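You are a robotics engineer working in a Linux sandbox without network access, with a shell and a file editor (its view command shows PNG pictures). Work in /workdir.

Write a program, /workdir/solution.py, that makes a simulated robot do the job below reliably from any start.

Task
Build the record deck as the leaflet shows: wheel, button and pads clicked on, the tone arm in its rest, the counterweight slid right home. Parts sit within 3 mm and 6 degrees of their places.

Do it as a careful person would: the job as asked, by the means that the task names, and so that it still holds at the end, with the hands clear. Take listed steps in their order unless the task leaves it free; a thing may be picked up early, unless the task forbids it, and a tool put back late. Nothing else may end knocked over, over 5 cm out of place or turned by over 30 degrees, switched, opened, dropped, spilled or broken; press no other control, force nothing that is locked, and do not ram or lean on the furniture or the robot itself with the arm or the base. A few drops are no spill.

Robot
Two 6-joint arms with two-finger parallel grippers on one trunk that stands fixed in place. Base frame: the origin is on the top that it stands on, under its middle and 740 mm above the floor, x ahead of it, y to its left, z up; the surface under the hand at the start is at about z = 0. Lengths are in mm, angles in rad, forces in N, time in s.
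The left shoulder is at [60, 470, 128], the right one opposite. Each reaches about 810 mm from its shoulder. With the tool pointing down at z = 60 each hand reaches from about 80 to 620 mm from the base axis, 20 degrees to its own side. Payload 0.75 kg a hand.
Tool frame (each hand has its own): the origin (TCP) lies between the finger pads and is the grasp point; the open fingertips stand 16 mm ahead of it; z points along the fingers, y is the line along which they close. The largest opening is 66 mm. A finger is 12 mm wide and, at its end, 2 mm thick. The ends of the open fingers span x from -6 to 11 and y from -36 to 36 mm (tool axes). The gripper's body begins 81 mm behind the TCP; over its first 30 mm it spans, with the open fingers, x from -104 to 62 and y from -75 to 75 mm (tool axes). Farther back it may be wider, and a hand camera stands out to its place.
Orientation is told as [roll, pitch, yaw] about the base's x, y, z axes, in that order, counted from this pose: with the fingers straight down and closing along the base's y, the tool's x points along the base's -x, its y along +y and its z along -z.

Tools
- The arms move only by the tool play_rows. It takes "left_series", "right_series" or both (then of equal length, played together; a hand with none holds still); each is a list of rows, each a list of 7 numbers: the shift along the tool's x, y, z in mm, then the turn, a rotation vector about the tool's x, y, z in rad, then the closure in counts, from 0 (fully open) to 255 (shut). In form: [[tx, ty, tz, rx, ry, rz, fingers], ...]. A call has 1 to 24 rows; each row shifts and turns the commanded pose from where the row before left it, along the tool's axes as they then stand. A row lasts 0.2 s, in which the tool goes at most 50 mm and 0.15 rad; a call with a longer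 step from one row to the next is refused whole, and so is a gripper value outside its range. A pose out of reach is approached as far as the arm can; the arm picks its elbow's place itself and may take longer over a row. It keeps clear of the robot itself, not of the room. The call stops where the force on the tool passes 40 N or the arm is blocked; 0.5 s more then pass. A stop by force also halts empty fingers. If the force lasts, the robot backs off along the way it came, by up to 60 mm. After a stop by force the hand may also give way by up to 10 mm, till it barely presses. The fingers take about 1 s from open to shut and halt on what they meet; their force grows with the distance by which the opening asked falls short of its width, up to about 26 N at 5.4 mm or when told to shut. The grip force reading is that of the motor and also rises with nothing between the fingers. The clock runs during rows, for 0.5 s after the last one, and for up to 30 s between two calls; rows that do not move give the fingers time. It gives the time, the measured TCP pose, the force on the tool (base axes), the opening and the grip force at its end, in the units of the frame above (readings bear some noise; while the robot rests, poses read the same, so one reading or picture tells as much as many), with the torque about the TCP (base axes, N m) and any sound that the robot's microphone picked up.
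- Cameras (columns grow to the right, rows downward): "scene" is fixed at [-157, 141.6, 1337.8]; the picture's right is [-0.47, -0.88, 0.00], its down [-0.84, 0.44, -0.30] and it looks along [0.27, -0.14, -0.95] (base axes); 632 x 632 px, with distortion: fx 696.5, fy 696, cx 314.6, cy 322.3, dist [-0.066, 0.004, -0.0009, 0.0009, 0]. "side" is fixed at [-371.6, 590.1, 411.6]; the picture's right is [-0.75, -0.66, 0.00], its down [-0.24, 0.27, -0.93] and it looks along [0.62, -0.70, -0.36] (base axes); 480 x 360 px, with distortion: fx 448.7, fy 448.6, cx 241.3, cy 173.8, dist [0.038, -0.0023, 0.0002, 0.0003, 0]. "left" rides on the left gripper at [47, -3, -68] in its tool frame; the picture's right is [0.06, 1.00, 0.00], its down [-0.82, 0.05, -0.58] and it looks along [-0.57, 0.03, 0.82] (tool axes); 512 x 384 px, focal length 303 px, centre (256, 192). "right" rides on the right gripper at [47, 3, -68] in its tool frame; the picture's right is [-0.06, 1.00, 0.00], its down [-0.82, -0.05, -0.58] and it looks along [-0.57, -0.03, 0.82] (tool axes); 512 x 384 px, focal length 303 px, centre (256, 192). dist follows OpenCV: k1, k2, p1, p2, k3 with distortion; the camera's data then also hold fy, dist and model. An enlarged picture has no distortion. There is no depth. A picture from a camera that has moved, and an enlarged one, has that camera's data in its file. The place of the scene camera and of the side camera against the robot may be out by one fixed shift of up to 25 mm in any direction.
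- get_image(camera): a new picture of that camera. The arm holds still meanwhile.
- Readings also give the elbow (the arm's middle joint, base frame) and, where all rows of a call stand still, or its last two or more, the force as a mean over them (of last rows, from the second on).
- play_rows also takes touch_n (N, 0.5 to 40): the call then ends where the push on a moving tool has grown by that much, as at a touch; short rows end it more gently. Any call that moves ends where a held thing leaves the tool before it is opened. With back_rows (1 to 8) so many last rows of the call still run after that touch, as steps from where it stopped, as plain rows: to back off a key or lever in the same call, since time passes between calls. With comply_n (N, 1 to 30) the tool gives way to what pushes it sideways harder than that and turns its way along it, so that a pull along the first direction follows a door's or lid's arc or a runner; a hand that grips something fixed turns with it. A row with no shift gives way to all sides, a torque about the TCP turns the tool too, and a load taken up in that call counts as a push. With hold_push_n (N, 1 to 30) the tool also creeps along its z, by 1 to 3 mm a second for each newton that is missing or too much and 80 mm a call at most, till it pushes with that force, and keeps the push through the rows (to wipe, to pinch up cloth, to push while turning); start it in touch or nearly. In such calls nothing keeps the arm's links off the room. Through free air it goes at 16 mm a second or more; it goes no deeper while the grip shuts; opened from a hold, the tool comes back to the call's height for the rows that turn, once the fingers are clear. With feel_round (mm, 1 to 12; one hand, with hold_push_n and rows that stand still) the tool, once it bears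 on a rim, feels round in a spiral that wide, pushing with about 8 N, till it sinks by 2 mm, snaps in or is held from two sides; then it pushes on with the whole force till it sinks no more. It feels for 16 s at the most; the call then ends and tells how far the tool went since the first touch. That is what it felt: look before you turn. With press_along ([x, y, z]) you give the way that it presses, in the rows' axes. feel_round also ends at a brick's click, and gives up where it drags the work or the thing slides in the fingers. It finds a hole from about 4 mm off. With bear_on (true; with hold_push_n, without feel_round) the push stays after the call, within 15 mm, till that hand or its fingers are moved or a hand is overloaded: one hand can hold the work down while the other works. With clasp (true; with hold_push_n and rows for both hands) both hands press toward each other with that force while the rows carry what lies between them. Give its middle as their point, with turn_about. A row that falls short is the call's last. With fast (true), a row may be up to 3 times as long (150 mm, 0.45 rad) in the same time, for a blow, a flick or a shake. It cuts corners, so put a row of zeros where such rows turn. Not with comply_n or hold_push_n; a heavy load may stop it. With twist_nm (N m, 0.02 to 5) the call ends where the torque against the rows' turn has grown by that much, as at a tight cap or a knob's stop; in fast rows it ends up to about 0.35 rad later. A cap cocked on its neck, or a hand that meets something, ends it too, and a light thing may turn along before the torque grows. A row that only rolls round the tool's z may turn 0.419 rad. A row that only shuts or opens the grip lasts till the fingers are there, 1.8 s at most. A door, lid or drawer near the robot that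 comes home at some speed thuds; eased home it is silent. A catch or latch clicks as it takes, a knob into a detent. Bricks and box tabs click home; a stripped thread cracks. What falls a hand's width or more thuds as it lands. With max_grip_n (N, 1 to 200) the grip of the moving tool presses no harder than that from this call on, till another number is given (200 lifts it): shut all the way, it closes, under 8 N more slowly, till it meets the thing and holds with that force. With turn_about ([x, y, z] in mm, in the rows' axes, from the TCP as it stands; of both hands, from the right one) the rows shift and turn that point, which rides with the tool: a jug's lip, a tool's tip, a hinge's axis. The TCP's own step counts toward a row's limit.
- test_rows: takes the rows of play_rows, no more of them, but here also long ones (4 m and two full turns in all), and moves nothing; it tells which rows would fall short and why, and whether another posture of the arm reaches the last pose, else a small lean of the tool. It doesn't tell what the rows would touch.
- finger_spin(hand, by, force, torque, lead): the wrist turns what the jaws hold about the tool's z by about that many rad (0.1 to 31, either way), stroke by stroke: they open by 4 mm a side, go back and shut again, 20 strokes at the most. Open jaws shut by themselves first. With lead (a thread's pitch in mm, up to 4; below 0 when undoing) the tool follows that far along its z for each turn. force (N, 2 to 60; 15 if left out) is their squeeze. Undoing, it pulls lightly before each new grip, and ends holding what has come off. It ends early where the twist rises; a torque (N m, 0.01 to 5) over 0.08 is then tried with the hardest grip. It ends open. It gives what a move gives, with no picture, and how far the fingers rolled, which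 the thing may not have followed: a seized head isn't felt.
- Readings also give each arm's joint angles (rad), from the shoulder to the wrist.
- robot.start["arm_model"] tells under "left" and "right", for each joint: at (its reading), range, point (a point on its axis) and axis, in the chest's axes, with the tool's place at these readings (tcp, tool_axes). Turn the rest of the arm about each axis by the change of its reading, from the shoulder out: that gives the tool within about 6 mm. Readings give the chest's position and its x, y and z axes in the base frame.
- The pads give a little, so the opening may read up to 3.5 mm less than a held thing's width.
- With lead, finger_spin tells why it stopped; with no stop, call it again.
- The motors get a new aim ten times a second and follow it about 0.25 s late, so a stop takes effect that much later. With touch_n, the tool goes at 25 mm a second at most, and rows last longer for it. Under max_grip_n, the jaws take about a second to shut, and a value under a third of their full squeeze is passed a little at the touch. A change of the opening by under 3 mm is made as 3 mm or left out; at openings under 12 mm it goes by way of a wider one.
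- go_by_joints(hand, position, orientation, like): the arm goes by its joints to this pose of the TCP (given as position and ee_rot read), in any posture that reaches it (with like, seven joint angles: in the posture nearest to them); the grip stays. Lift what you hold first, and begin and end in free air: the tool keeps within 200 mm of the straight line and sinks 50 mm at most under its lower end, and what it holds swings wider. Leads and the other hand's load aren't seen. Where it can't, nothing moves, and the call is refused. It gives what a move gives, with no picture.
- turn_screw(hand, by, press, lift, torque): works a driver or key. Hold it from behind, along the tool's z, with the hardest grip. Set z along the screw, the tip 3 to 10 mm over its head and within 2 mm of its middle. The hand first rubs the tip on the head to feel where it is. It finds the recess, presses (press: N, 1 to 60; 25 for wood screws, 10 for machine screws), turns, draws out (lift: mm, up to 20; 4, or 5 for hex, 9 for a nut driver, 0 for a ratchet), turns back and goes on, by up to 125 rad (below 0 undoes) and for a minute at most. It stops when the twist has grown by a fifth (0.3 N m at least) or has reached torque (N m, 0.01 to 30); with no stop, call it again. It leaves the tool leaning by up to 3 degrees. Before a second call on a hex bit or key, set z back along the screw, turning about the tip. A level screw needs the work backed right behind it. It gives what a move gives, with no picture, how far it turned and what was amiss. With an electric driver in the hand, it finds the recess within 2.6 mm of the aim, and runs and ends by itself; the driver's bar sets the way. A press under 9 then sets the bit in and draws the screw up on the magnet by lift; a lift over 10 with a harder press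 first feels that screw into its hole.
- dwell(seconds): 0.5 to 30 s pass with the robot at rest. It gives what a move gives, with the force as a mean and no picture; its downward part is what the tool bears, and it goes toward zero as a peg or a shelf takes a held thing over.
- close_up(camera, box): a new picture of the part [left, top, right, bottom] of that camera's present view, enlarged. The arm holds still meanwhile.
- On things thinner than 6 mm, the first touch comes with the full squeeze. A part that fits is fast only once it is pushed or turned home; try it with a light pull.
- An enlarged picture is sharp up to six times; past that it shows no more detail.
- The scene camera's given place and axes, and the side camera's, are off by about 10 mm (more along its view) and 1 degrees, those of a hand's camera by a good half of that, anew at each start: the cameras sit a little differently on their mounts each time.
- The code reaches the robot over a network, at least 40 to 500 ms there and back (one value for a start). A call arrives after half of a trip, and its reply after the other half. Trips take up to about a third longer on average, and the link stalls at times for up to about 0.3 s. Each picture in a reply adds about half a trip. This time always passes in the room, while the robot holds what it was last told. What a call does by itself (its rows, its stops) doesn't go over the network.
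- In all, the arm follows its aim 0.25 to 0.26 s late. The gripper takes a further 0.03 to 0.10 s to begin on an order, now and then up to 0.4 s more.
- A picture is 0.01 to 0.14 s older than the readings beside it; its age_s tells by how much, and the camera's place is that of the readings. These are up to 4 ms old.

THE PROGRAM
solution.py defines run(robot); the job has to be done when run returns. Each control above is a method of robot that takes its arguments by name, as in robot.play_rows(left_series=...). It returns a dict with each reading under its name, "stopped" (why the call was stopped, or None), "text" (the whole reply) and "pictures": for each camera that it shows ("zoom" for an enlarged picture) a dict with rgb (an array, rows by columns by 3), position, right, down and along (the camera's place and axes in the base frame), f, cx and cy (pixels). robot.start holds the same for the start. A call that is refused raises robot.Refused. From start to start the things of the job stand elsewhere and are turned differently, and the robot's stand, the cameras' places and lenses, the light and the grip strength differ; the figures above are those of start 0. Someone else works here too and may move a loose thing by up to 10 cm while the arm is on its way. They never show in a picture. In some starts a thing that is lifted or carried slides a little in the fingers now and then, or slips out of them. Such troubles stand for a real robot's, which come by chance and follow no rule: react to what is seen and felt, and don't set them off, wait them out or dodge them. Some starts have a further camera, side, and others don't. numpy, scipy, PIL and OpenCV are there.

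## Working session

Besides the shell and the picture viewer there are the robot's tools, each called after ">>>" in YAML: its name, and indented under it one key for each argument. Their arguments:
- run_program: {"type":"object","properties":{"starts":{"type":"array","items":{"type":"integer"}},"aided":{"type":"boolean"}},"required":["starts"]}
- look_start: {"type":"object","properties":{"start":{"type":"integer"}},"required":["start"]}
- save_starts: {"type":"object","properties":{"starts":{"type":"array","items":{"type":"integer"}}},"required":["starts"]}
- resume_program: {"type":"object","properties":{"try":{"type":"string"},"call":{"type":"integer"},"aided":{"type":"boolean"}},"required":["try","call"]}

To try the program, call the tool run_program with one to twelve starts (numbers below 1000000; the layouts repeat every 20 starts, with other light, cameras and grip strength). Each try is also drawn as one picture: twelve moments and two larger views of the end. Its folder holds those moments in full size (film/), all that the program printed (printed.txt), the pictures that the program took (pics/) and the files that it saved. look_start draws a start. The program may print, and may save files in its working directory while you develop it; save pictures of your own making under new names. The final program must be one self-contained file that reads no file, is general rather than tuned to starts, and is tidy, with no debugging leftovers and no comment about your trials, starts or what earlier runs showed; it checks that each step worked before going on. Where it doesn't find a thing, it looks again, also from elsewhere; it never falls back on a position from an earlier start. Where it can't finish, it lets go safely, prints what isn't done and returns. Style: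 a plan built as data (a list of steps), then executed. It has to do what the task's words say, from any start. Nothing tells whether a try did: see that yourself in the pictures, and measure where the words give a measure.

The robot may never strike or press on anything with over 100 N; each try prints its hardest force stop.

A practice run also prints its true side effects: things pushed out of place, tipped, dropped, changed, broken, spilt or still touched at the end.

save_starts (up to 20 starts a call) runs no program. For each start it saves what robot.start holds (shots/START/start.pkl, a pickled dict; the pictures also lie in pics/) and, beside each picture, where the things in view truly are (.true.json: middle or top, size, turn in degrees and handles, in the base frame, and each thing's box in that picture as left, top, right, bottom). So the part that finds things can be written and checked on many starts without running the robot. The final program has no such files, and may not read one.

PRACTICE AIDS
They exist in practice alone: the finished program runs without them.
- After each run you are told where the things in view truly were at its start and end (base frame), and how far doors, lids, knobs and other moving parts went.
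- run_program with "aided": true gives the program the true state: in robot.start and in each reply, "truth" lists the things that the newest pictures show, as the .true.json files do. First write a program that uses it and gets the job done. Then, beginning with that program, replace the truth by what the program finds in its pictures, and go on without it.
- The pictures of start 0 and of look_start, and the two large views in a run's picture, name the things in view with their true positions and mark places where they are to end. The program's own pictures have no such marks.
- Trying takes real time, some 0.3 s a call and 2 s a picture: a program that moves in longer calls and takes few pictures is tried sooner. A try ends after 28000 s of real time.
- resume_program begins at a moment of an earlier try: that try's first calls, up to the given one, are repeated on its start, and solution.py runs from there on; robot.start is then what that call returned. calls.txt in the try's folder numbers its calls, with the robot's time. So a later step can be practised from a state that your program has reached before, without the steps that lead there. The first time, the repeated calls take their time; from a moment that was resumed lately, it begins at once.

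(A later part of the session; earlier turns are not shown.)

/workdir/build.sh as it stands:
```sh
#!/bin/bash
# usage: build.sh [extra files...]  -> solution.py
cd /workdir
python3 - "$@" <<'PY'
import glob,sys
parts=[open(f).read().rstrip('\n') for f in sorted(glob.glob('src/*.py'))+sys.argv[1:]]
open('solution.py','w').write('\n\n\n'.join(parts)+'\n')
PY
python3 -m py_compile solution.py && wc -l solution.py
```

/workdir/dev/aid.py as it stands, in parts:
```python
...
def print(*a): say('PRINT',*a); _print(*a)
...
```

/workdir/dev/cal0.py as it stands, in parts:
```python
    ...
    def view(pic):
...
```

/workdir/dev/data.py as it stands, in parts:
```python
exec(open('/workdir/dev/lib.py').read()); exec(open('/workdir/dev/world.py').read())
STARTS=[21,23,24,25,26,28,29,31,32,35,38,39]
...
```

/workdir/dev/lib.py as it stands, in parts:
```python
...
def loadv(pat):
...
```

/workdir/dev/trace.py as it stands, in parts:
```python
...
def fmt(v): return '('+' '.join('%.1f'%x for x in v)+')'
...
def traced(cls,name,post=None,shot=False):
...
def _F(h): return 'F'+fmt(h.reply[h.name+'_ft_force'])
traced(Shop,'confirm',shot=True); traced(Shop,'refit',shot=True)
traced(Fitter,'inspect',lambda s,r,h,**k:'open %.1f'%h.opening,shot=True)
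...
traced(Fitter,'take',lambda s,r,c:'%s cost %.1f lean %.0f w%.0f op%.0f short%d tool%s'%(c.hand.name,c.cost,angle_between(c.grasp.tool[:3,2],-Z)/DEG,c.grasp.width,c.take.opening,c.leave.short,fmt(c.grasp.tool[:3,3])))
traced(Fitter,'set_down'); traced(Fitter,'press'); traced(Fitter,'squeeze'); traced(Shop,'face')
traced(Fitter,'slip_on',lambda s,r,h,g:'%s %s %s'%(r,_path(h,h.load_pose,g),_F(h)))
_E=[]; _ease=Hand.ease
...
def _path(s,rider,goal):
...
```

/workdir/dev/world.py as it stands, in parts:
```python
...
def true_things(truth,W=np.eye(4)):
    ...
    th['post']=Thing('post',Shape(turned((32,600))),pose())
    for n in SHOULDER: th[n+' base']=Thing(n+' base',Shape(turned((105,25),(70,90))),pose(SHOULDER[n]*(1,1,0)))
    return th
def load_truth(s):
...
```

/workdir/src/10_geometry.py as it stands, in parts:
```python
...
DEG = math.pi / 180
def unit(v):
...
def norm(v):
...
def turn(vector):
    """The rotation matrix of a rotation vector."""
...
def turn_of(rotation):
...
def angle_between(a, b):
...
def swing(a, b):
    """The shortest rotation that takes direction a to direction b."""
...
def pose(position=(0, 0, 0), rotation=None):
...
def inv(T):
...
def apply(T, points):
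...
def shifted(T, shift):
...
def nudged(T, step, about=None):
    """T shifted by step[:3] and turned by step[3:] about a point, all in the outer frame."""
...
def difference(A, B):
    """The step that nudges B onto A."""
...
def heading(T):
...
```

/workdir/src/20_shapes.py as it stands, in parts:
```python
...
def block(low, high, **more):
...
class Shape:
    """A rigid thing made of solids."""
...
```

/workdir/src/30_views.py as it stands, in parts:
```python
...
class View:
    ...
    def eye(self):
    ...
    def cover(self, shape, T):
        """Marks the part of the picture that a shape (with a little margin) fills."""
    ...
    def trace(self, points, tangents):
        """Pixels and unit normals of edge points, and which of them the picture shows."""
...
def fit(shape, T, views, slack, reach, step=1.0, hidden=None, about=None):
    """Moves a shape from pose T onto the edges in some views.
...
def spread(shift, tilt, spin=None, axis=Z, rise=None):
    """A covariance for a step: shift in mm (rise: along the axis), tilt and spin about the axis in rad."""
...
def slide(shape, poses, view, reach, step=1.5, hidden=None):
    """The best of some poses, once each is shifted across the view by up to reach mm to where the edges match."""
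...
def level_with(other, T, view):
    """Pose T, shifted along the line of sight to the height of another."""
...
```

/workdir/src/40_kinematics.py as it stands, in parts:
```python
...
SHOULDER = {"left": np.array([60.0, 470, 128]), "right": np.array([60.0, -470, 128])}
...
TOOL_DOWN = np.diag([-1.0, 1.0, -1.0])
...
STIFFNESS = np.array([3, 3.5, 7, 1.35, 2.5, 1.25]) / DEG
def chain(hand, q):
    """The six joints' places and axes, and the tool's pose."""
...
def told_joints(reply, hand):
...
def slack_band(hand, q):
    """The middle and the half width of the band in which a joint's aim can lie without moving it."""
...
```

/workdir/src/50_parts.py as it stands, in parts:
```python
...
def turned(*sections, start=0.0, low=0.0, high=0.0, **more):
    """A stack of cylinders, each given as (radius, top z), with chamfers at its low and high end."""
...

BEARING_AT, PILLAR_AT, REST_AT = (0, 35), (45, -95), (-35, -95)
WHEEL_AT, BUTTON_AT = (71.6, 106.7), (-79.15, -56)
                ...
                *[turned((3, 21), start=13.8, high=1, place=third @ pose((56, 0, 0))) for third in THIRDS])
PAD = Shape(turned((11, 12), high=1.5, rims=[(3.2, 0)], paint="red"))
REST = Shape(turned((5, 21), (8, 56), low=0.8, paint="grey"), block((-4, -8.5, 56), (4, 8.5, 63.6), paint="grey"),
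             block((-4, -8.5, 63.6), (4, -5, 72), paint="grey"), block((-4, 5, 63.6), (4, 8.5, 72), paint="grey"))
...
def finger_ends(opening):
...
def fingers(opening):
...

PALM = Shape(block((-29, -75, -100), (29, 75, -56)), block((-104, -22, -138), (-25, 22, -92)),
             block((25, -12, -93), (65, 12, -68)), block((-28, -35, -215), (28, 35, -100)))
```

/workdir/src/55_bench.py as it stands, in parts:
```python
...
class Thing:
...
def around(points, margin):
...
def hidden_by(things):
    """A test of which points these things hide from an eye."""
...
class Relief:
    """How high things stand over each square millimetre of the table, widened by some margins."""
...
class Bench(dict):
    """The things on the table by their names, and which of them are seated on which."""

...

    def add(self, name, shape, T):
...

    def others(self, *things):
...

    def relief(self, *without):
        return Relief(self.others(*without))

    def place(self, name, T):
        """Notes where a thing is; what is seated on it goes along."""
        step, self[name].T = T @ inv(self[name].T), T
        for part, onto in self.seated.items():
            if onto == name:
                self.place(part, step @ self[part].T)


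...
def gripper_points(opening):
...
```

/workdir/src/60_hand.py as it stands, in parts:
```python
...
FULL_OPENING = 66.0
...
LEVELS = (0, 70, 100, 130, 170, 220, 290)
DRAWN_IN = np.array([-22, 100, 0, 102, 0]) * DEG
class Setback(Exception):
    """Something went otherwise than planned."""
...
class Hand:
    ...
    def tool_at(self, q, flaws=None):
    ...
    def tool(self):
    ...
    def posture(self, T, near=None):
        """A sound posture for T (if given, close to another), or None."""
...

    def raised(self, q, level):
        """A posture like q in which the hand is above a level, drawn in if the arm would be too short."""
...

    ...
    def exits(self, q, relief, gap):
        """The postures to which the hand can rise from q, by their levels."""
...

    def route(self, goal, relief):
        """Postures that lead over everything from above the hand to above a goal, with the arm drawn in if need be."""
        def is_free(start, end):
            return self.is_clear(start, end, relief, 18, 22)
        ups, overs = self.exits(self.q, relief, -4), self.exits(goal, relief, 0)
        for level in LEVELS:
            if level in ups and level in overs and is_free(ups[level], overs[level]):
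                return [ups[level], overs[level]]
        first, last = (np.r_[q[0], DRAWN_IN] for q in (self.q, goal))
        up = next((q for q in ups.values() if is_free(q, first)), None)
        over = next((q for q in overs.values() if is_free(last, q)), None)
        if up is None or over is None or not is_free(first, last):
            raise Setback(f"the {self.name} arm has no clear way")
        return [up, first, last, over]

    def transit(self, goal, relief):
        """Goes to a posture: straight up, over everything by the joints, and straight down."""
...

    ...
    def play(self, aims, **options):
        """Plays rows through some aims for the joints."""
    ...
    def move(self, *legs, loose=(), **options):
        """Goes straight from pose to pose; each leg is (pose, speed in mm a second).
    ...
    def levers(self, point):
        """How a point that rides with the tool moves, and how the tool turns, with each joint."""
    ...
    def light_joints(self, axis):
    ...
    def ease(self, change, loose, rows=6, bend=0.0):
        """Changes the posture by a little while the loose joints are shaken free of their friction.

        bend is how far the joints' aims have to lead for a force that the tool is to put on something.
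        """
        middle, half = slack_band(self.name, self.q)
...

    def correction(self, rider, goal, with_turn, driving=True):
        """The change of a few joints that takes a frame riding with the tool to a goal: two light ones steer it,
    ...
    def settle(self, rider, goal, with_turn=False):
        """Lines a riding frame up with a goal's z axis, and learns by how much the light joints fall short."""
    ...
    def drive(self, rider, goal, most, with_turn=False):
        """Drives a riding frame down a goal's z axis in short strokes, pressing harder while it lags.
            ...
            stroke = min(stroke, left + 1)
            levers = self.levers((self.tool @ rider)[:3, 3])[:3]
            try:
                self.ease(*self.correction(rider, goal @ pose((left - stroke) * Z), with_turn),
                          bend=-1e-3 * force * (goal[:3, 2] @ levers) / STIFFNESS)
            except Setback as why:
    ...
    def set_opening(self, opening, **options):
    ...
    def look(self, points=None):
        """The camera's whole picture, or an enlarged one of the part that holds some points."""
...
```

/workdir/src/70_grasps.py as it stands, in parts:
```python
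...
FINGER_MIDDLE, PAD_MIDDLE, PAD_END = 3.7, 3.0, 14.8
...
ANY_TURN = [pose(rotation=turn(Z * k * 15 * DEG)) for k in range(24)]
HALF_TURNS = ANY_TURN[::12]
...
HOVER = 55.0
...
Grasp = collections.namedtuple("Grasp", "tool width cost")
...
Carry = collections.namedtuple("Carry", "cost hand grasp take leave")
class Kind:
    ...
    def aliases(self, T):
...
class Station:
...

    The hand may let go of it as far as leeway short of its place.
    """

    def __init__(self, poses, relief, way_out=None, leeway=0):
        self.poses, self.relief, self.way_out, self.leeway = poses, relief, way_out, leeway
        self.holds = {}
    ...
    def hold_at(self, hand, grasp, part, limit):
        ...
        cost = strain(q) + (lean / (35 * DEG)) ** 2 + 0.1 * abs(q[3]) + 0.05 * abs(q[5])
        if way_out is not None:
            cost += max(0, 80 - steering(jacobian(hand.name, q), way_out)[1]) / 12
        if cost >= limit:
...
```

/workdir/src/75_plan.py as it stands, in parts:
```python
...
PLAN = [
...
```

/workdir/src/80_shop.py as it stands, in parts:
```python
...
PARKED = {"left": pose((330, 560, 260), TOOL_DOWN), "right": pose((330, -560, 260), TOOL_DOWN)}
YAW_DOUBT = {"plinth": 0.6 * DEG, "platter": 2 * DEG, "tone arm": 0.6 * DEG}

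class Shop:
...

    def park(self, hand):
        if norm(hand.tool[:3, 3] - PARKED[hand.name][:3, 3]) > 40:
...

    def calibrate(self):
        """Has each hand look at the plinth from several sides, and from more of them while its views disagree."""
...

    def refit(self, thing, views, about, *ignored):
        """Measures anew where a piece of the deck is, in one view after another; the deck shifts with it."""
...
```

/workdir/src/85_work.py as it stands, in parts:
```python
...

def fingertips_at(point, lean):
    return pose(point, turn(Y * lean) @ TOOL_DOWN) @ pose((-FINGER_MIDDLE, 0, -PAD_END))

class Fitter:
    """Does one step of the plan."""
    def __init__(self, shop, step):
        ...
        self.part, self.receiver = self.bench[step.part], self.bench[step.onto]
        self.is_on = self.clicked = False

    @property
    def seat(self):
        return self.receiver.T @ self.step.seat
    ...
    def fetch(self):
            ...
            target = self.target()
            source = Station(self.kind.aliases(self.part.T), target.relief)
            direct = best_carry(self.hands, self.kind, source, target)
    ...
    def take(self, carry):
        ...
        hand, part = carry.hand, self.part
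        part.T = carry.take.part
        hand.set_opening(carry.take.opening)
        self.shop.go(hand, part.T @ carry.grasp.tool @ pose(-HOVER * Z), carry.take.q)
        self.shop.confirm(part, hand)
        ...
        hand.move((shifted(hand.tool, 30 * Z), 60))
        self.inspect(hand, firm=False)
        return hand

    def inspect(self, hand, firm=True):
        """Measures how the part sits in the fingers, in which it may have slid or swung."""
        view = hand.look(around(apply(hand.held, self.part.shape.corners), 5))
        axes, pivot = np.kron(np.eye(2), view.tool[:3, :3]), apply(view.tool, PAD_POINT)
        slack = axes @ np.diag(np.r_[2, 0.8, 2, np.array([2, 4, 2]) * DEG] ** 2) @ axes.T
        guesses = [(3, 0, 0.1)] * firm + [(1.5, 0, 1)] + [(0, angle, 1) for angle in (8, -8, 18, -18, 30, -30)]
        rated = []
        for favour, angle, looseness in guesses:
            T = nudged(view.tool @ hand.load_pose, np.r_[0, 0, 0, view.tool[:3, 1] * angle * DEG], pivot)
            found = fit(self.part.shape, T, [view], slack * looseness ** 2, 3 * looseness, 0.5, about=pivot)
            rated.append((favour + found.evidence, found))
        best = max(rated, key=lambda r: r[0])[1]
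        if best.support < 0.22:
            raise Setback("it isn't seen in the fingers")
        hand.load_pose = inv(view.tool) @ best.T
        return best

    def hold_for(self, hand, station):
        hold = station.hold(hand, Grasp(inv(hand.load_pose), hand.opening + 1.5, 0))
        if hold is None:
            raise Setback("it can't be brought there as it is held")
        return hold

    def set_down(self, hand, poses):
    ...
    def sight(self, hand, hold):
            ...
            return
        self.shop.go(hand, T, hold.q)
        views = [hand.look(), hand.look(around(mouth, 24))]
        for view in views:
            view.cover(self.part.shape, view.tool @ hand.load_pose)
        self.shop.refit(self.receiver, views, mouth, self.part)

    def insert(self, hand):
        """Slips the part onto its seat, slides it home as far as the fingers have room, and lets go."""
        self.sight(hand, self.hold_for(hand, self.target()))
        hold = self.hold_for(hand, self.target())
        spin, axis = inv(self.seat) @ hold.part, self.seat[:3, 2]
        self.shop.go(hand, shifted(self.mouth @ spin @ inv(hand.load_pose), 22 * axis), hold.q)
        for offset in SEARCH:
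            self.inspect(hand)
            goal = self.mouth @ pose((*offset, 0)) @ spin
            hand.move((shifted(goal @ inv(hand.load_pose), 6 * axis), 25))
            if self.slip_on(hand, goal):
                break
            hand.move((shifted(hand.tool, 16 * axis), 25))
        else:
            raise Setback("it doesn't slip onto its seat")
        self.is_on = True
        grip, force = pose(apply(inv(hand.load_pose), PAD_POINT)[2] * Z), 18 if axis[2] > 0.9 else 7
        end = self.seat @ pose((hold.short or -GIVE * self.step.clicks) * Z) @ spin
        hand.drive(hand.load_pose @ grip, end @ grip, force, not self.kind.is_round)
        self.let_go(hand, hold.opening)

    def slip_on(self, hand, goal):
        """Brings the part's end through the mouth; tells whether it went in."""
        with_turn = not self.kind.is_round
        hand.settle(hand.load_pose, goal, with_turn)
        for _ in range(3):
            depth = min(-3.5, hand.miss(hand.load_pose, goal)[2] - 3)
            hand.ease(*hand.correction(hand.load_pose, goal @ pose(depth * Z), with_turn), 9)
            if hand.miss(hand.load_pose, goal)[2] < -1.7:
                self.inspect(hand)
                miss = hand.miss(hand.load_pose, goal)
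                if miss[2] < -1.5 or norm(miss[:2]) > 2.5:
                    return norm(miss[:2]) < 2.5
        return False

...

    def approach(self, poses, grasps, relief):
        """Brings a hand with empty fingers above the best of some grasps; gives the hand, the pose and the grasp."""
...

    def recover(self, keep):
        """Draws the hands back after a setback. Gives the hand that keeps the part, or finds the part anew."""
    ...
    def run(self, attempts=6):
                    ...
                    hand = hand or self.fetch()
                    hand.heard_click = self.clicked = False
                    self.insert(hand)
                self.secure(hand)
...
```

```bash
cd /workdir && cat > tmp/t.py <<'E'
exec(open('/workdir/dev/lib.py').read())
def pad_shape(width=22.0):
    return Shape(turned((11, 12.1), high=1.5, rims=[(3.2, 0)], paint="red", place=np.diag([1, min(1, width / 22), 1, 1])))
def in_hand(shape, T, view, firm):
    axes, pivot = np.kron(np.eye(2), view.tool[:3, :3]), apply(view.tool, PAD_POINT)
    slack = axes @ np.diag(np.r_[2, 0.8, 2, np.array([2, 4, 2]) * DEG] ** 2) @ axes.T
    guesses = [(3, T, 0.1)] * firm + [(1.5, T, 1)]
    for angle in (0, 9, -9, 19, -19, 30, -30):
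        swung = nudged(T, np.r_[0, 0, 0, view.tool[:3, 1] * angle * DEG], pivot)
        guesses.append((0, slide(shape, [shifted(swung, depth * view.camera[:3, 2]) for depth in (0, -5, 5, 10)], view, 10, 0.7), 1))
    rated = [(favour, fit(shape, start, [view], slack * looseness ** 2, 3 * looseness, 0.5, about=pivot)) for favour, start, looseness in guesses]
    return max(rated, key=lambda r: r[0] + r[1].evidence)[1]
rng=np.random.default_rng(0); t0=time.time(); n=0; bad=0
for f in sorted(glob.glob('runs/034*/*_inspect.pkl')):
    v=loadv(f); T=v.Ts[0]; name=v.name.split('_')[0]; d=f.split('/')
    op=[float(l.split('open')[1].split()[0]) for l in open('runs/'+d[1]+'/log.txt') if ' v%d open'%int(d[2][1:4]) in l][0]
    sh=pad_shape(op+1.3) if 'pad' in name else kind_of(name).shape
    a=in_hand(sh,T,v,False); out=[]
    for k in range(2):
        S=nudged(a.T,np.r_[v.tool[:3,:3]@(rng.uniform(-3,3),0,rng.uniform(-8,4)),v.tool[:3,1]*rng.uniform(-20,20)*DEG],apply(v.tool,PAD_POINT))
        b=in_hand(sh,S,v,False); n+=1
        e=norm(np.cross(b.T[:3,3]-a.T[:3,3],a.T[:3,2])); g=angle_between(a.T[:3,2],b.T[:3,2])/DEG
        out.append('%.2f/%.1f/%.1f'%(b.support,e,g)); bad+=e>.6
    ch=norm(a.T[:3,3]-T[:3,3])
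    if a.support<.5 or ch>.5 or max(float(o.split('/')[1]) for o in out)>.6: print(d[1][4:],d[2][:-12],'%.2f ch%.1f'%(a.support,ch),out)
print(n,bad,(time.time()-t0)/n/1.5)
E
time python3 tmp/t.py | cut -c1-150 | tail -75
```

```text
start0 v006_bearing 0.37 ch0.9 ['0.37/0.1/0.1', '0.43/0.8/1.2']
start0 v012_spindle 0.66 ch0.0 ['0.66/0.0/0.0', '0.39/1.4/0.4']
start0 v013_spindle 0.61 ch0.1 ['0.49/9.7/16.6', '0.62/0.0/0.0']
start0 v017_platter 0.69 ch0.0 ['0.43/2.4/1.0', '0.69/0.0/0.0']
start0 v034_pad3 0.66 ch3.8 ['0.66/0.0/0.0', '0.66/0.0/0.0']
start0 v035_pad3 0.65 ch3.8 ['0.65/0.0/0.0', '0.65/0.0/0.0']
start13 v005_bearing 0.45 ch0.5 ['0.45/0.0/0.0', '0.46/0.1/0.1']
start13 v018_platter 0.75 ch0.0 ['0.52/4.1/1.0', '0.75/0.0/0.0']
start13 v020_platter 0.75 ch0.0 ['0.52/3.9/1.0', '0.75/0.0/0.0']
start13 v021_platter 0.73 ch0.0 ['0.73/0.0/0.0', '0.54/4.0/0.9']
start13 v057_pillar 0.81 ch11.6 ['0.81/0.0/0.0', '0.81/0.0/0.0']
start13 v059_pillar 0.81 ch26.3 ['0.80/0.0/0.0', '0.80/0.0/0.0']
start13 v060_pillar 0.34 ch27.2 ['0.74/12.5/10.9', '0.75/12.6/10.9']
start13 v061_pillar 0.27 ch0.6 ['0.28/0.3/0.2', '0.29/1.9/4.9']
start13 v062_pillar 0.27 ch2.1 ['0.32/41.1/39.8', '0.20/4.1/7.0']
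start13 v063_pillar 0.28 ch0.8 ['0.31/0.2/0.2', '0.32/0.3/0.1']
start2 v005_bearing 0.47 ch0.0 ['0.47/0.0/0.0', '0.47/0.0/0.0']
start2 v020_platter 0.71 ch0.0 ['0.71/0.0/0.0', '0.41/6.0/0.9']
start2 v027_pad1 0.54 ch0.7 ['0.54/0.0/0.0', '0.54/0.0/0.0']
start2 v035_pad2 0.64 ch0.8 ['0.64/0.0/0.1', '0.64/0.0/0.1']
start2 v049_rest 0.49 ch0.1 ['0.52/0.1/0.3', '0.49/0.0/0.1']
start2 v051_rest 0.45 ch0.0 ['0.45/0.0/0.0', '0.46/0.0/0.0']
start2 v052_rest 0.45 ch0.1 ['0.44/0.0/0.0', '0.45/0.0/0.0']
166 13 0.9484374264636671
real	3m56.548s
user	3m51.355s
sys	0m5.334s
```

```bash
cd /workdir && cat > tmp/t.py <<'E'
exec(open('/workdir/dev/lib.py').read())
def seg(P,a,b):
    t=np.clip((P-a)@(b-a)/((b-a)@(b-a)),0,1); return np.linalg.norm(P-a-t[:,None]*(b-a),axis=1)
res=[]
for f in sorted(glob.glob('runs/03[34]*/calls.pkl')):
    for i,(n,kw,r) in enumerate(pickle.load(open(f,'rb'))):
        for h in SHOULDER:
            if h+'_position' not in r: continue
            q=told_joints(r,h); pl,ax,T=chain(h,q); P=apply(T,gripper_points(40)); bend=pl[1]+turn(Z*q[0])@turn(Y*q[1])@(0,0,300)
            d0=seg(P,SHOULDER[h]*(1,1,0),SHOULDER[h]); d1=seg(P,SHOULDER[h],bend)
            res.append((round(d0.min()),round(d1.min()),f[5:16],i+1,h,(q/DEG).round(),apply(inv(T),P[d0.argmin()]).round(),P[d0.argmin()].round(),'MEET' if 'meet' in r['text'] else ''))
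seen=set()
for r in sorted(res,key=lambda r:min(r[:2])):
    k=(r[2],r[3]//8,r[4])
    if k not in seen or r[-1]: print(*r)
    seen.add(k)
    if len(seen)>8: break
E
time python3 tmp/t.py | cut -c1-170 | tail -75
```

```text
70 70 034_start0/ 132 left [-107.  -30.  149.   28.   75.   32.] [ 29. -78. -56.] [ 70. 403. 143.] 
71 71 034_start0/ 129 left [-98. -24. 156.  34.  59.  31.] [  29.  -78. -100.] [ 74. 401. 135.] MEET
72 72 034_start0/ 127 left [-100.  -27.  153.   31.   65.   33.] [ 29. -78. -78.] [ 77. 401. 134.] 
100 101 033_start0/ 201 left [-71. -11. 148.  14.  54. 127.] [-104.  -25.  -92.] [ 58. 370. 116.] 
115 115 033_start0/ 30 right [ 70. -26. 140.   0.  80.   2.] [ 68.  -4. -68.] [  94. -378.  189.] 
118 116 033_start0/ 34 left [-59. -26. 139.  -0.  84.   0.] [ 65.   4. -65.] [112. 390. 197.] 
118 116 034_start0/ 31 left [-59. -26. 139.  -0.  84.  -0.] [ 65.   4. -65.] [112. 389. 196.] 
118 116 034_start0/ 137 left [-59. -26. 139.  -0.  84.  -0.] [ 65.   4. -65.] [112. 389. 196.] 
118 127 033_start0/ 100 right [  35.    4.  143.   33.   65. -153.] [-29.  78. -56.] [ 130. -376.   78.] 
120 120 033_start0/ 199 left [-73. -18. 141.  11.  68. 129.] [-104.  -25.  -92.] [ 53. 358. 171.] 
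real	0m2.142s
user	0m2.255s
sys	0m0.082s
```

```bash
cd /workdir && cp -r src src_bak_ctx7 && cat tmp/ed.py && cat > tmp/e.py <<'E'
exec(open('/workdir/tmp/ed.py').read())
P='src/50_parts.py'
sub(P,'''PAD = Shape(turned((11, 12), high=1.5, rims=[(3.2, 0)], paint="red"))
''','''PAD = pad_shape(22)
''')
sub(P,'''BEARING_AT, PILLAR_AT, REST_AT =''','''def pad_shape(width):
    """A rubber pad, squashed to a width."""
    return Shape(turned((11, 12.1), high=1.5, rims=[(3.2, 0)], place=np.diag([1, min(1, width / 22), 1, 1]), paint="red"))


BEARING_AT, PILLAR_AT, REST_AT =''')
P='src/55_bench.py'
sub(P,'and which of them are seated on which','and the steps by which some are seated on others')
sub(P,'''    def relief(self, *without):
        return Relief(self.others(*without))
''','''    def relief(self, *without, beside=()):
        return Relief([*self.others(*without), *beside])

    def home(self, name):
        """Where a seated thing belongs."""
        return self[self.seated[name].onto].T @ self.seated[name].seat
''')
sub(P,'''        step, self[name].T = T @ inv(self[name].T), T
        for part, onto in self.seated.items():
            if onto == name:
                self.place(part, step @ self[part].T)''','''        change, self[name].T = T @ inv(self[name].T), T
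        for step in self.seated.values():
            if step.onto == name:
                self.place(step.part, change @ self[step.part].T)''')
P='src/60_hand.py'
between(P,'''    def route(self''','''    def transit(''','''    def route(self, goal, relief):
        """Postures that lead over everything from above the hand to above a goal, with the arm drawn in if need be."""
        ups, overs = self.exits(self.q, relief, -4), self.exits(goal, relief, 0)
        first, last = (np.r_[q[0], DRAWN_IN] for q in (self.q, goal))
        for margin in (18, 7, 2):
            is_free = functools.partial(self.is_clear, relief=relief, margin=margin, gap=22)
            for level in LEVELS:
                if level in ups and level in overs and is_free(ups[level], overs[level]):
                    return [ups[level], overs[level]]
            up = next((q for q in ups.values() if is_free(q, first)), None)
            over = next((q for q in overs.values() if is_free(last, q)), None)
            if up is not None and over is not None and is_free(first, last):
                return [up, first, last, over]
        raise Setback(f"the {self.name} arm has no clear way")

''')
sub(P,'''    def correction(self''','''    def bend_for(self, force, point):
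        """How far the joints' aims have to lead for the tool to put a force on a point."""
        return 1e-3 * (force @ self.levers(point)[:3]) / STIFFNESS

    def stiffen(self, force):
        """Takes up the joints' slack, so that the fingertips stand still against a push."""
        middle, half = slack_band(self.name, self.q)
        self.play([self.q + middle + np.clip(self.bend_for(force, self.tool[:3, 3]), -0.8 * half, 0.8 * half)])

    def correction(self''')
sub(P,'''            levers = self.levers((self.tool @ rider)[:3, 3])[:3]
''','')
sub(P,'''bend=-1e-3 * force * (goal[:3, 2] @ levers) / STIFFNESS)''','''bend=self.bend_for(-force * goal[:3, 2], (self.tool @ rider)[:3, 3]))''')
sub(P,'''        """Changes the posture by a little while the loose joints are shaken free of their friction.

        bend is how far the joints' aims have to lead for a force that the tool is to put on something.
        """''','''        """Changes the posture by a little while the loose joints are shaken free of their friction."""''')
sub(P,'''    def raised(self''','''    def as_things(self, q):
        """The gripper and the arm's links in a posture."""
        places = chain(self.name, q)[0][[1, 2, 4, 5]]
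        links = [block((-40, -40, -30), (40, 40, norm(end - start)), place=pose(start, swing(Z, end - start)))
                 for start, end in zip(places, places[1:])]
        return [Thing("gripper", Shape(*PALM.solids, *fingers(0).solids), self.tool_at(q)),
                Thing("arm", Shape(*links), np.eye(4))]

    def raised(self''')
P='src/70_grasps.py'
sub(P,'''    The hand may let go of it as far as leeway short of its place.
    """

    def __init__(self, poses, relief, way_out=None, leeway=0):
        self.poses, self.relief, self.way_out, self.leeway = poses, relief, way_out, leeway''','''    The hand may let go of it as far as leeway short of its place. Holds like the shunned ones cost more.
    """

    def __init__(self, poses, relief, way_out=None, leeway=0, shunned=()):
        self.poses, self.relief, self.way_out, self.leeway, self.shunned = poses, relief, way_out, leeway, shunned''')
sub(P,'''        if way_out is not None:
            cost += max(0, 80''','''        cost += 3 * sum(abs(q - other).max() < 20 * DEG for other in self.shunned)
        if way_out is not None:
            cost += max(0, 80''')
P='src/80_shop.py'
sub(P,'''YAW_DOUBT = {"plinth": 0.6 * DEG, "platter": 2 * DEG, "tone arm": 0.6 * DEG}''','''# By how much a piece of the deck may have tilted and turned since it was last seen.
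PLAY = {"plinth": (1e-4, 0.6 * DEG), "platter": (1.2 * DEG, 2 * DEG), "tone arm": (1e-4, 0.6 * DEG)}''')
between(P,'''    def park(self''','''    def calibrate(''','''    def park(self, hand, beside=()):
        if norm(hand.tool[:3, 3] - PARKED[hand.name][:3, 3]) > 40:
            hand.transit(hand.posture(PARKED[hand.name]), self.bench.relief(hand.load, beside=beside))

    def go(self, hand, T, near=None, beside=()):
        """Takes a hand to a pose, beside the other arm if that is given, or else with that one out of the way."""
        q = hand.posture(T, near)
        if q is None:
            raise Setback(f"the {hand.name} arm can't get there")
        for other in self.hands:
            if other is not hand and not beside:
                self.park(other)
        hand.transit(q, self.bench.relief(hand.load, beside=beside))

''')
s=open(P).read(); s=s[:s.index('    def refit(')]+'''    def refit(self, thing, views, point, *ignored):
        """Measures anew where a piece of the deck is near a point, in one view after another; the deck shifts with it.

        The platter may have tipped toward that point.
        """
        hidden, T = hidden_by(self.bench.others(thing, *ignored)), thing.T
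        tilt, yaw = PLAY.get(thing.name, (1e-4, 1e-4))
        about, starts = apply(inv(T), point), [T]
        if thing.name == "platter":
            axis, about = unit(np.cross(Z, about)), np.zeros(3)
            starts = [T @ pose(rotation=turn(axis * angle * DEG)) for angle in (0, -2.5, 2.5, 5)]
        for view in views:
            settled = functools.partial(fit, thing.shape, views=[view], slack=spread(1.5, tilt, yaw, rise=0.02),
                                        step=0.8, hidden=hidden, about=apply(T, about))
            best = max((settled(start, reach=2) for start in starts), key=lambda f: f.evidence)
            if best.support < 0.4 and view is views[0]:
                turns = [T @ pose(rotation=turn(Z * k * yaw)) for k in range(-6, 7)]
                start = level_with(T, slide(thing.shape, turns, view, 15, 1, hidden), view)
                best = max(best, settled(start, reach=3), key=lambda f: f.evidence)
            if best.support < 0.2:
                raise Setback(f"the {thing.name} isn't where it was")
            T, starts, tilt, yaw = best.T, [best.T], min(tilt, 0.1 * DEG), min(yaw, 0.2 * DEG)
        self.bench.place("plinth", shifted(self.bench["plinth"].T, T[:3, 3] - thing.T[:3, 3]))
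        self.bench.place(thing.name, T)
'''; open(P,'w').write(s)
P='src/85_work.py'
between(P,'''def fingertips_at''','''class Fitter''','''def touching(point, rotation, opening):
    """The tool's pose with this rotation at which the lowest end of its fingertips is at a point."""
    corners = finger_ends(opening).corners @ rotation.T
    return pose(point - corners[corners[:, 2] < corners[:, 2].min() + 0.6].mean(axis=0), rotation)


''')
sub(P,'''        self.is_on = self.clicked = False

''','''        self.is_on = self.clicked = False
        self.tips, self.tried = step.onto == "platter", []

''')
sub(P,'source = Station(self.kind.aliases(self.part.T), target.relief)','source = Station(self.kind.aliases(self.part.T), target.relief, shunned=self.tried)')
sub(P,'''        part.T = carry.take.part
''','''        part.T = carry.take.part
        self.tried.append(carry.take.q)
''')
sub(P,'''        self.inspect(hand, firm=False)
''','''        self.inspect(hand, firm=False)
        self.tried.pop()
''')
between(P,'''    def inspect(''','''    def hold_for(''','''    def inspect(self, hand, firm=True):
        """Measures how the part sits in the fingers, in which it may have slid or swung."""
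        shape = pad_shape(hand.opening + 1.3) if self.part.shape is PAD else self.part.shape
        view = hand.look(around(apply(hand.held, shape.corners), 9))
        T, axes, pivot = view.tool @ hand.load_pose, np.kron(np.eye(2), view.tool[:3, :3]), apply(view.tool, PAD_POINT)
        slack = axes @ np.diag(np.r_[2, 0.8, 2, np.array([2, 4, 2]) * DEG] ** 2) @ axes.T

        def settled(start, looseness=1.0):
            return fit(shape, start, [view], slack * looseness ** 2, 3 * looseness, 0.5, about=pivot)

        def slid(angle):
            swung = nudged(T, np.r_[0, 0, 0, view.tool[:3, 1] * angle * DEG], pivot)
            return slide(shape, [shifted(swung, depth * view.camera[:3, 2]) for depth in (0, -5, 5, 10)], view, 10, 0.7)

        far = max((settled(slid(angle)) for angle in (0, 9, -9, 19, -19, 30, -30)), key=lambda f: f.evidence)
        rated = [(0, settled(far.T)), (1.5, settled(T))] + [(3, settled(T, 0.1))] * firm
        best = max(rated, key=lambda r: r[0] + r[1].evidence)[1]
        if best.support < 0.3:
            raise Setback("it isn't seen in the fingers")
        hand.load_pose = inv(view.tool) @ best.T
        return best

''')
between(P,'''        self.shop.go(hand, T, hold.q)
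        views =''','''    def approach(''','''        self.shop.go(hand, T, hold.q)
        self.refit(hand, hand.look(), hand.look(around(mouth, 24)))

    def refit(self, hand, *views):
        for view in views if hand.load else ():
            view.cover(self.part.shape, view.tool @ hand.load_pose)
        self.shop.refit(self.receiver, views, self.mouth[:3, 3], hand.load)

    def insert(self, hand):
        """Slips the part onto its seat, slides it home as far as the fingers have room, and lets go.

        A pad is left loose on its pin, by which it turns the platter back to its place.
        """
        for offset in SEARCH:
            self.sight(hand, self.hold_for(hand, self.target()))
            hold = self.hold_for(hand, self.target())
            spin, axis = inv(self.seat) @ hold.part, self.seat[:3, 2]
            aim = pose((*offset, 0)) @ spin
            self.shop.go(hand, shifted(self.mouth @ aim @ inv(hand.load_pose), 22 * axis), hold.q)
            self.inspect(hand)
            hand.move((shifted(self.mouth @ aim @ inv(hand.load_pose), 6 * axis), 25))
            if self.slip_on(hand, aim):
                break
            hand.move((shifted(hand.tool, 20 * axis), 25))
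            self.inspect(hand)
        else:
            raise Setback("it doesn't slip onto its seat")
        self.is_on = True
        if self.tips:
            self.bench.place("platter", self.bench.home("platter"))
            hand.settle(hand.load_pose, self.seat)
        else:
            grip, force = pose(apply(inv(hand.load_pose), PAD_POINT)[2] * Z), 18 if axis[2] > 0.9 else 7
            end = self.seat @ pose((hold.short or -GIVE * self.step.clicks) * Z) @ spin
            hand.drive(hand.load_pose @ grip, end @ grip, force, not self.kind.is_round)
        self.let_go(hand, hold.opening)

    def slip_on(self, hand, aim):
        """Brings the part's end through the mouth, at a pose in its frame; tells whether it went in."""
        with_turn, goal = not self.kind.is_round, self.mouth @ aim
        hand.settle(hand.load_pose, goal, with_turn)
        for _ in range(3):
            depth = min(-3.5, hand.miss(hand.load_pose, goal)[2] - 3)
            hand.ease(*hand.correction(hand.load_pose, goal @ pose(depth * Z), with_turn), 9)
            if hand.miss(hand.load_pose, goal)[2] < -1.7 - self.tips:
                self.inspect(hand)
                if self.tips:
                    self.refit(hand, hand.look())
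                miss = hand.miss(hand.load_pose, self.mouth @ aim)
                if miss[2] < -1.5 or norm(miss[:2]) > 2.5 or self.tips:
                    return miss[2] < -1.5 and norm(miss[:2]) < 2.5
        return False

    def standing_out(self, hand):
        """Looks how far the part stands out from its place; None if it isn't on its seat."""
        step, shape = self.step, self.part.shape
        view = hand.look(around(apply(self.seat, shape.corners), step.depth / 2 + 10))
        if step.onto in ("platter", "tone arm"):
            self.refit(hand, hand.look())
        home, axis, hidden = self.seat, self.seat[:3, 2], hidden_by(self.bench.others(self.part))
        slack = spread(0.5, 1.5 * DEG, 1e-4 if self.kind.is_round else 3 * DEG, axis, 2)
        T, support, *_ = max((fit(shape, shifted(home, out * axis), [view], slack, 1.5, 0.6, hidden)
                             for out in np.arange(0, step.depth, 2.5)), key=lambda f: f.evidence)
        miss = difference(inv(home) @ T, np.eye(4))
        if support < 0.25 or norm(miss[:2]) > 2 or norm(miss[3:]) > 4.5 * DEG:
            return None
        self.part.T = shifted(home, miss[2] * axis)
        return miss[2]

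''')
between(P,'''    def approach(''','''    def recover(''','''    def touches(self, poses, grasps, relief, hands):
        """The cheapest way for one of some hands to bring its empty fingers into one of some grasps, or None."""
        station = Station(poses, relief, Z, shunned=self.tried)
        holds = [(station.hold(hand, grasp), hand, grasp) for hand in hands for grasp in grasps]
        return min((Carry(hold.cost + grasp.cost, hand, grasp, hold, None) for hold, hand, grasp in holds if hold),
                   key=lambda touch: touch.cost, default=None)

    def approach(self, touch, beside=()):
        """Brings a hand to 6 mm above a touch; gives the touched frame in the tool's."""
        if touch is None:
            raise Setback("no hand can press it")
        hand, tool = touch.hand, touch.take.part @ touch.grasp.tool
        self.tried.append(touch.take.q)
        hand.set_opening(touch.take.opening)
        self.shop.go(hand, tool @ pose(-HOVER * Z), touch.take.q, beside)
        hand.move((shifted(tool, 14 * Z), 80), (shifted(tool, 6 * Z), 40))
        self.tried.pop()
        return inv(touch.grasp.tool)

    @staticmethod
    def withdraw(hand):
        hand.move((shifted(hand.tool, 10 * Z), 40), (shifted(hand.tool, 10 * Z) @ pose(-45 * Z), 80))

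    def crown_touch(self, hands, beside=()):
        opening, top = self.kind.crown
        grasps = [Grasp(touching((0, 0, 0), turn(Y * lean) @ TOOL_DOWN, opening), opening - 9, 3 * abs(lean))
                  for lean in PRESS_LEANS]
        spins = HALF_TURNS if self.kind.turns is HALF_TURNS else ANY_TURN
        return self.touches([self.part.T @ pose(top * Z) @ spin for spin in spins], grasps,
                            self.bench.relief(self.part, beside=beside), hands)

    def press(self, out, touch, beside=()):
        """Presses on the part with two fingertips till it clicks or goes no farther; gives the hand."""
        rider, hand, crown = self.approach(touch, beside), touch.hand, touch.take.part
        hand.settle(rider, crown)
        hand.heard_click = False
        hand.drive(rider, crown @ pose(-(out + GIVE) * Z), 26)
        self.withdraw(hand)
        return hand

    def press_braced(self, out):
        """Presses a pad while the other hand holds down the platter's rim across from it; gives a hand that looks on."""
        level = self.bench.home("platter")
        across = heading(self.receiver.T @ self.step.seat) + math.pi
        rim = pose(level[:3, 3], turn(Z * across)) @ pose((82, 0, 13.3))
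        grasps = [Grasp(touching((0, 0, 0), turn(Y * lean * DEG) @ turn(Z * spin * DEG) @ TOOL_DOWN, 2), -7, abs(spin) / 90)
                  for lean in (16, 28) for spin in range(-90, 91, 30)]
        pairs = []
        for holder, presser in itertools.permutations(self.hands):
            brace = self.touches([rim], grasps, self.bench.relief(self.receiver), [holder])
            arm = brace and holder.as_things(brace.take.q)
            touch = brace and self.crown_touch([presser], arm)
            if touch:
                pairs.append((brace.cost + touch.cost, brace, touch, arm))
        _, brace, touch, arm = min(pairs, key=lambda pair: pair[0], default=(None,) * 4)
        rider = self.approach(brace)
        brace.hand.settle(rider, rim)
        brace.hand.heard_click = False
        brace.hand.drive(rider, rim, 5)
        brace.hand.stiffen(-14 * Z)
        self.shop.park(self.press(out, touch, arm), arm)
        brace.hand.drive(rider, rim, 5)
        self.withdraw(brace.hand)
        return self.shop.face(self.mouth[:3, 3])

    def squeeze(self, out):
        """Pinches the weight and the tone arm's hub together, so that nothing pushes the deck; gives the hand."""
        width = min(FULL_OPENING - 9, 34 + 1.5 * out)
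        middle = self.receiver.T @ pose((6 + max(out / 4, out + 17 - width / 2), 0, 13.3), turn(Z * math.pi / 2))
        grasps = [Grasp(pose(rotation=turn(Y * lean) @ TOOL_DOWN) @ pose((-FINGER_MIDDLE, 0, -PAD_END)), width, abs(lean))
                  for lean in PRESS_LEANS]
        touch = self.touches([middle @ half for half in HALF_TURNS], grasps, self.bench.relief(self.part, self.receiver), self.hands)
        rider, hand = self.approach(touch), touch.hand
        hand.move((touch.take.part @ inv(rider), 25))
        hand.set_opening(0)
        hand.ease(np.zeros(6), hand.light_joints(Z))
        self.let_go(hand, width + 9)
        return hand

    def secure(self, hand):
        """Presses the part till it is seen to be home and, if it has to, has clicked."""
        for presses in range(4):
            self.clicked |= any(either.heard_click for either in self.hands)
            out = self.standing_out(hand)
            if out is None:
                self.is_on = False
                raise Setback("it isn't on its seat")
            if out < (2.2 if presses or self.clicked else 1.0) and (self.clicked or not self.step.clicks or presses > 1):
                self.part.T, self.bench.seated[self.step.part] = self.seat, self.step
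                return
            if presses == 3:
                raise Setback("it doesn't go home")
            if self.tips:
                hand = self.press_braced(out)
            else:
                hand = self.press(out, self.crown_touch(self.hands)) if self.kind.crown else self.squeeze(out)

''')
sub(P,'''                    hand.heard_click = self.clicked = False
''','''                    for either in self.hands:
                        either.heard_click = self.clicked = False
''')
sub('dev/aid.py','turned((105,25),(70,90))','turned((105,25),(78,175))'); sub('dev/world.py','turned((105,25),(70,90))','turned((105,25),(78,175))')
sub('dev/trace.py',"traced(Fitter,'press');","traced(Fitter,'press'); traced(Fitter,'press_braced'); traced(Fitter,'approach',lambda s,r,t,*a:'%s cost %.1f q%s'%(t.hand.name,t.cost,fmt(t.take.q/DEG)));")
sub('dev/trace.py',"lambda s,r,h,g:'%s %s %s'%(r,_path(h,h.load_pose,g),_F(h)))","lambda s,r,h,g:'%s %s %s'%(r,_path(h,h.load_pose,s.mouth@g),_F(h)))")
sub('dev/trace.py',"traced(Shop,'refit',shot=True)","traced(Shop,'refit',lambda s,r,t,*a:'rot'+fmt(turn_of(t.T)/DEG),shot=True)")
E
python3 tmp/e.py && ./build.sh dev/world.py dev/trace.py dev/aid.py
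```

```text
def sub(path,old,new,count=1):
    s=open(path).read(); assert s.count(old)>=1,(path,old); open(path,'w').write(s.replace(old,new,count))
def between(path,start,end,new):
    s=open(path).read(); a=s.index(start); b=s.index(end,a) if end else len(s); open(path,'w').write(s[:a]+new+s[b:])
1968 solution.py
```

```bash
cd /workdir && cat > tmp/t.py <<'E'
exec(open('/workdir/dev/lib.py').read()); exec(open('/workdir/dev/world.py').read())
class R: pass
class Done(Exception): pass
seen=set()
for s in range(20):
    th=true_things(load_truth(s)); k=tuple(th['plinth'].T[:2,3])
    if k in seen: continue
    seen.add(k)
    r=R(); r.start=pickle.load(open(f'shots/{s}/start.pkl','rb')); shop=Shop(r); shop.bench.update(th)
    for st in PLAN[:8]:
        f=Fitter(shop,st); f.part.T=f.seat
        if f.tips:
            def app(self,t,beside=()):
                L=sys._getframe(1).f_locals
                print(k,st.part,'%.1fs'%(time.time()-t0),[(round(p[0],1),p[1].hand.name) for p in L['pairs']],end=' ')
                if t:
                  b,p=L['brace'],L['touch']
                  print('brace',(b.take.q/DEG).round(),'press',(p.take.q/DEG).round(),end=' ')
                  h=p.hand; h.q=h.posture(PARKED[h.name]); q=h.posture(p.take.part@p.grasp.tool@pose(-HOVER*Z),p.take.q)
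                  print(len(h.route(q,shop.bench.relief(beside=L['arm']))),end=' ')
                  A=apply(p.take.part@p.grasp.tool,gripper_points(8)); B=apply(b.take.part@b.grasp.tool,gripper_points(2))
                  from scipy.spatial import cKDTree
                  print('gap %.0f'%cKDTree(A).query(B)[0].min())
                raise Done
            Fitter.approach=app; t0=time.time()
            try: f.press_braced(1)
            except Done: pass
        shop.bench.seated[st.part]=st
E
time python3 tmp/t.py | cut -c1-220 | tail -75
```

```text
(np.float64(270.0), np.float64(-30.0)) pad 1 0.5s [(np.float64(1.6), 'left'), (np.float64(1.5), 'right')] brace [ 82.  28.  79. -17.  71. -63.] press [-60.  33.  68.   0.  70.  -0.] 2 gap 18
(np.float64(270.0), np.float64(-30.0)) pad 2 0.4s [(np.float64(0.6), 'left')] brace [ -51.   21.   90.  -17.   64. -104.] press [ 67.  24.  81.   0.  74. -38.] 2 gap 23
(np.float64(270.0), np.float64(-30.0)) pad 3 0.4s [(np.float64(0.4), 'right')] brace [ 52.  23.  88.  17.  64. 105.] press [-67.  23.  84.   0.  73.  38.] 2 gap 23
(np.float64(320.0), np.float64(20.0)) pad 1 0.4s [(np.float64(4.0), 'left'), (np.float64(1.6), 'right')] brace [ 81.  40.  62. -29.  76. -92.] press [ -53.   35.   63.    0.   82. -158.] 2 gap 32
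(np.float64(320.0), np.float64(20.0)) pad 2 0.3s [(np.float64(1.1), 'left')] brace [-42.  21.  91. -17.  66. -95.] press [64. 31. 70. -1. 69.  4.] 2 gap 14
(np.float64(320.0), np.float64(20.0)) pad 3 0.4s [(np.float64(0.5), 'right')] brace [ 51.  37.  64.  16.  74. 107.] press [-57.  19.  90.   0.  71. -42.] 2 gap 23
(np.float64(320.0), np.float64(-30.0)) pad 1 0.5s [(np.float64(1.8), 'left'), (np.float64(1.8), 'right')] brace [ 76.  30.  76. -16.  71. -99.] press [-52.  34.  68. -14.  64.  43.] 2 gap 16
(np.float64(320.0), np.float64(-30.0)) pad 2 0.4s [(np.float64(0.6), 'left')] brace [ -46.   27.   80.  -17.   69. -101.] press [ 62.  29.  74.   0.  77. -43.] 2 gap 23
(np.float64(320.0), np.float64(-30.0)) pad 3 0.4s [(np.float64(0.4), 'right')] brace [ 47.  29.  78.  16.  69. 102.] press [-61.  27.  77.   0.  76.  44.] 2 gap 23
(np.float64(270.0), np.float64(20.0)) pad 1 0.4s [(np.float64(2.5), 'left'), (np.float64(1.2), 'right')] brace [ 82.  38.  61. -16.  79. -65.] press [-57.  30.  71.   0.  78.   3.] 2 gap 19
(np.float64(270.0), np.float64(20.0)) pad 2 0.3s [(np.float64(0.7), 'left')] brace [-46.  15. 100. -18.  62. -98.] press [  69.   33.   67.    0.   80. -126.] 2 gap 30
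(np.float64(270.0), np.float64(20.0)) pad 3 0.4s [(np.float64(0.4), 'right')] brace [ 55.  30.  75.  16.  68. 110.] press [-64.  14.  97.   0.  69.  41.] 2 gap 23
real	0m6.661s
user	0m6.554s
sys	0m0.254s
```

```bash
cd /workdir && cat > tmp/e.py <<'E'
exec(open('/workdir/tmp/ed.py').read())
between('src/50_parts.py','PALM = Shape(',None,'''PALM_BOXES = np.array([[(-29, -75, -100), (29, 75, -56)], [(-104, -22, -138), (-25, 22, -92)],
                       [(25, -12, -93), (65, 12, -68)], [(-28, -35, -215), (28, 35, -100)]])
PALM = Shape(*[block(low, high) for low, high in PALM_BOXES])
''')
sub('src/60_hand.py','"""The gripper and the arm\'s links in a posture."""','"""The gripper and the arm\'s links in a posture, with room round them."""')
sub('src/60_hand.py','block((-40, -40, -30), (40, 40, norm(end - start))','block((-55, -55, -30), (55, 55, norm(end - start))')
sub('src/60_hand.py','''        return [Thing("gripper", Shape(*PALM.solids, *fingers(0).solids), self.tool_at(q)),
                Thing("arm", Shape(*links), np.eye(4))]''','''        gripper = Shape(*fingers(0).solids, *[block(low - 20, high + 20) for low, high in PALM_BOXES])
        return [Thing("gripper", gripper, self.tool_at(q)), Thing("arm", Shape(*links), np.eye(4))]''')
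E
python3 tmp/e.py; python3 tmp/t.py | sed 's/np.float64//g' | cut -c1-220 | tail -75
```

```text
((270.0), (-30.0)) pad 1 0.5s [((3.1), 'left'), ((3.2), 'right')] brace [-81.  26.  82.  17.  70. 123.] press [53. 38. 60. 20. 80. 95.] 2 gap 46
((270.0), (-30.0)) pad 2 0.4s [((1.3), 'left')] brace [ -51.   21.   90.  -17.   64. -104.] press [  67.   23.   83.    0.   74. -143.] 2 gap 34
((270.0), (-30.0)) pad 3 0.4s [((1.1), 'right')] brace [ 52.  23.  88.  17.  64. 105.] press [-67.  21.  86.   0.  73. 143.] 2 gap 34
((320.0), (20.0)) pad 1 0.5s [((1.8), 'right')] brace [ 81.  40.  62. -29.  76. -92.] press [-52.  36.  61.   0.  83. -82.] 2 gap 55
((320.0), (20.0)) pad 2 0.3s [((1.3), 'left')] brace [-42.  21.  91. -17.  66. -95.] press [  66.   31.   70.   -6.   71. -142.] 2 gap 42
((320.0), (20.0)) pad 3 0.3s [((1.2), 'right')] brace [ 51.  37.  64.  16.  74. 107.] press [ -57.   18.   92.    0.   71. -147.] 2 gap 34
((320.0), (-30.0)) pad 1 0.4s [((8.4), 'left'), ((6.5), 'right')] brace [ 76.  30.  76. -16.  71. -99.] press [-48.  45.  48. -20.  86. -92.] 2 gap 51
((320.0), (-30.0)) pad 2 0.3s [((1.3), 'left')] brace [ -46.   27.   80.  -17.   69. -101.] press [  62.   27.   76.    0.   76. -148.] 2 gap 34
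((320.0), (-30.0)) pad 3 0.4s [((1.1), 'right')] brace [ 47.  29.  78.  16.  69. 102.] press [-61.  26.  79.   0.  75. 149.] 2 gap 34
((270.0), (20.0)) pad 1 0.5s [((7.8), 'left'), ((1.4), 'right')] brace [ 82.  38.  61. -16.  79. -65.] press [-57.  30.  71.   0.  78. -27.] 2 gap 42
((270.0), (20.0)) pad 2 0.3s [((1.3), 'left')] brace [-46.  15. 100. -18.  62. -98.] press [  72.   28.   76.   -7.   69. -136.] 2 gap 42
((270.0), (20.0)) pad 3 0.4s [((1.1), 'right')] brace [ 55.  30.  75.  16.  68. 110.] press [-64.  13.  98.   0.  69. 146.] 2 gap 34
```

```bash
cd /workdir && cat > tmp/e.py <<'E'
exec(open('/workdir/tmp/ed.py').read())
sub('src/85_work.py','''-7, abs(spin) / 90)
                  for lean in (16, 28) for spin in range(-90, 91, 30)]''','''-7,
                        abs(spin) / 90 + (28 - lean) / 6) for lean in (16, 28) for spin in range(-90, 91, 30)]''')
E
python3 tmp/e.py; python3 tmp/t.py | sed 's/np.float64//g' | awk '{print $NF}' | xargs; echo '{"pkl":1,"attempts":2,"drivepic":1,"skip":["wheel","button","rest","pillar","tone arm","weight"]}' > dev/cfg.json; ./build.sh dev/world.py dev/trace.py dev/aid.py
```

```text
46 55 55 55 63 55 38 55 55 42 55 55
1969 solution.py
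```

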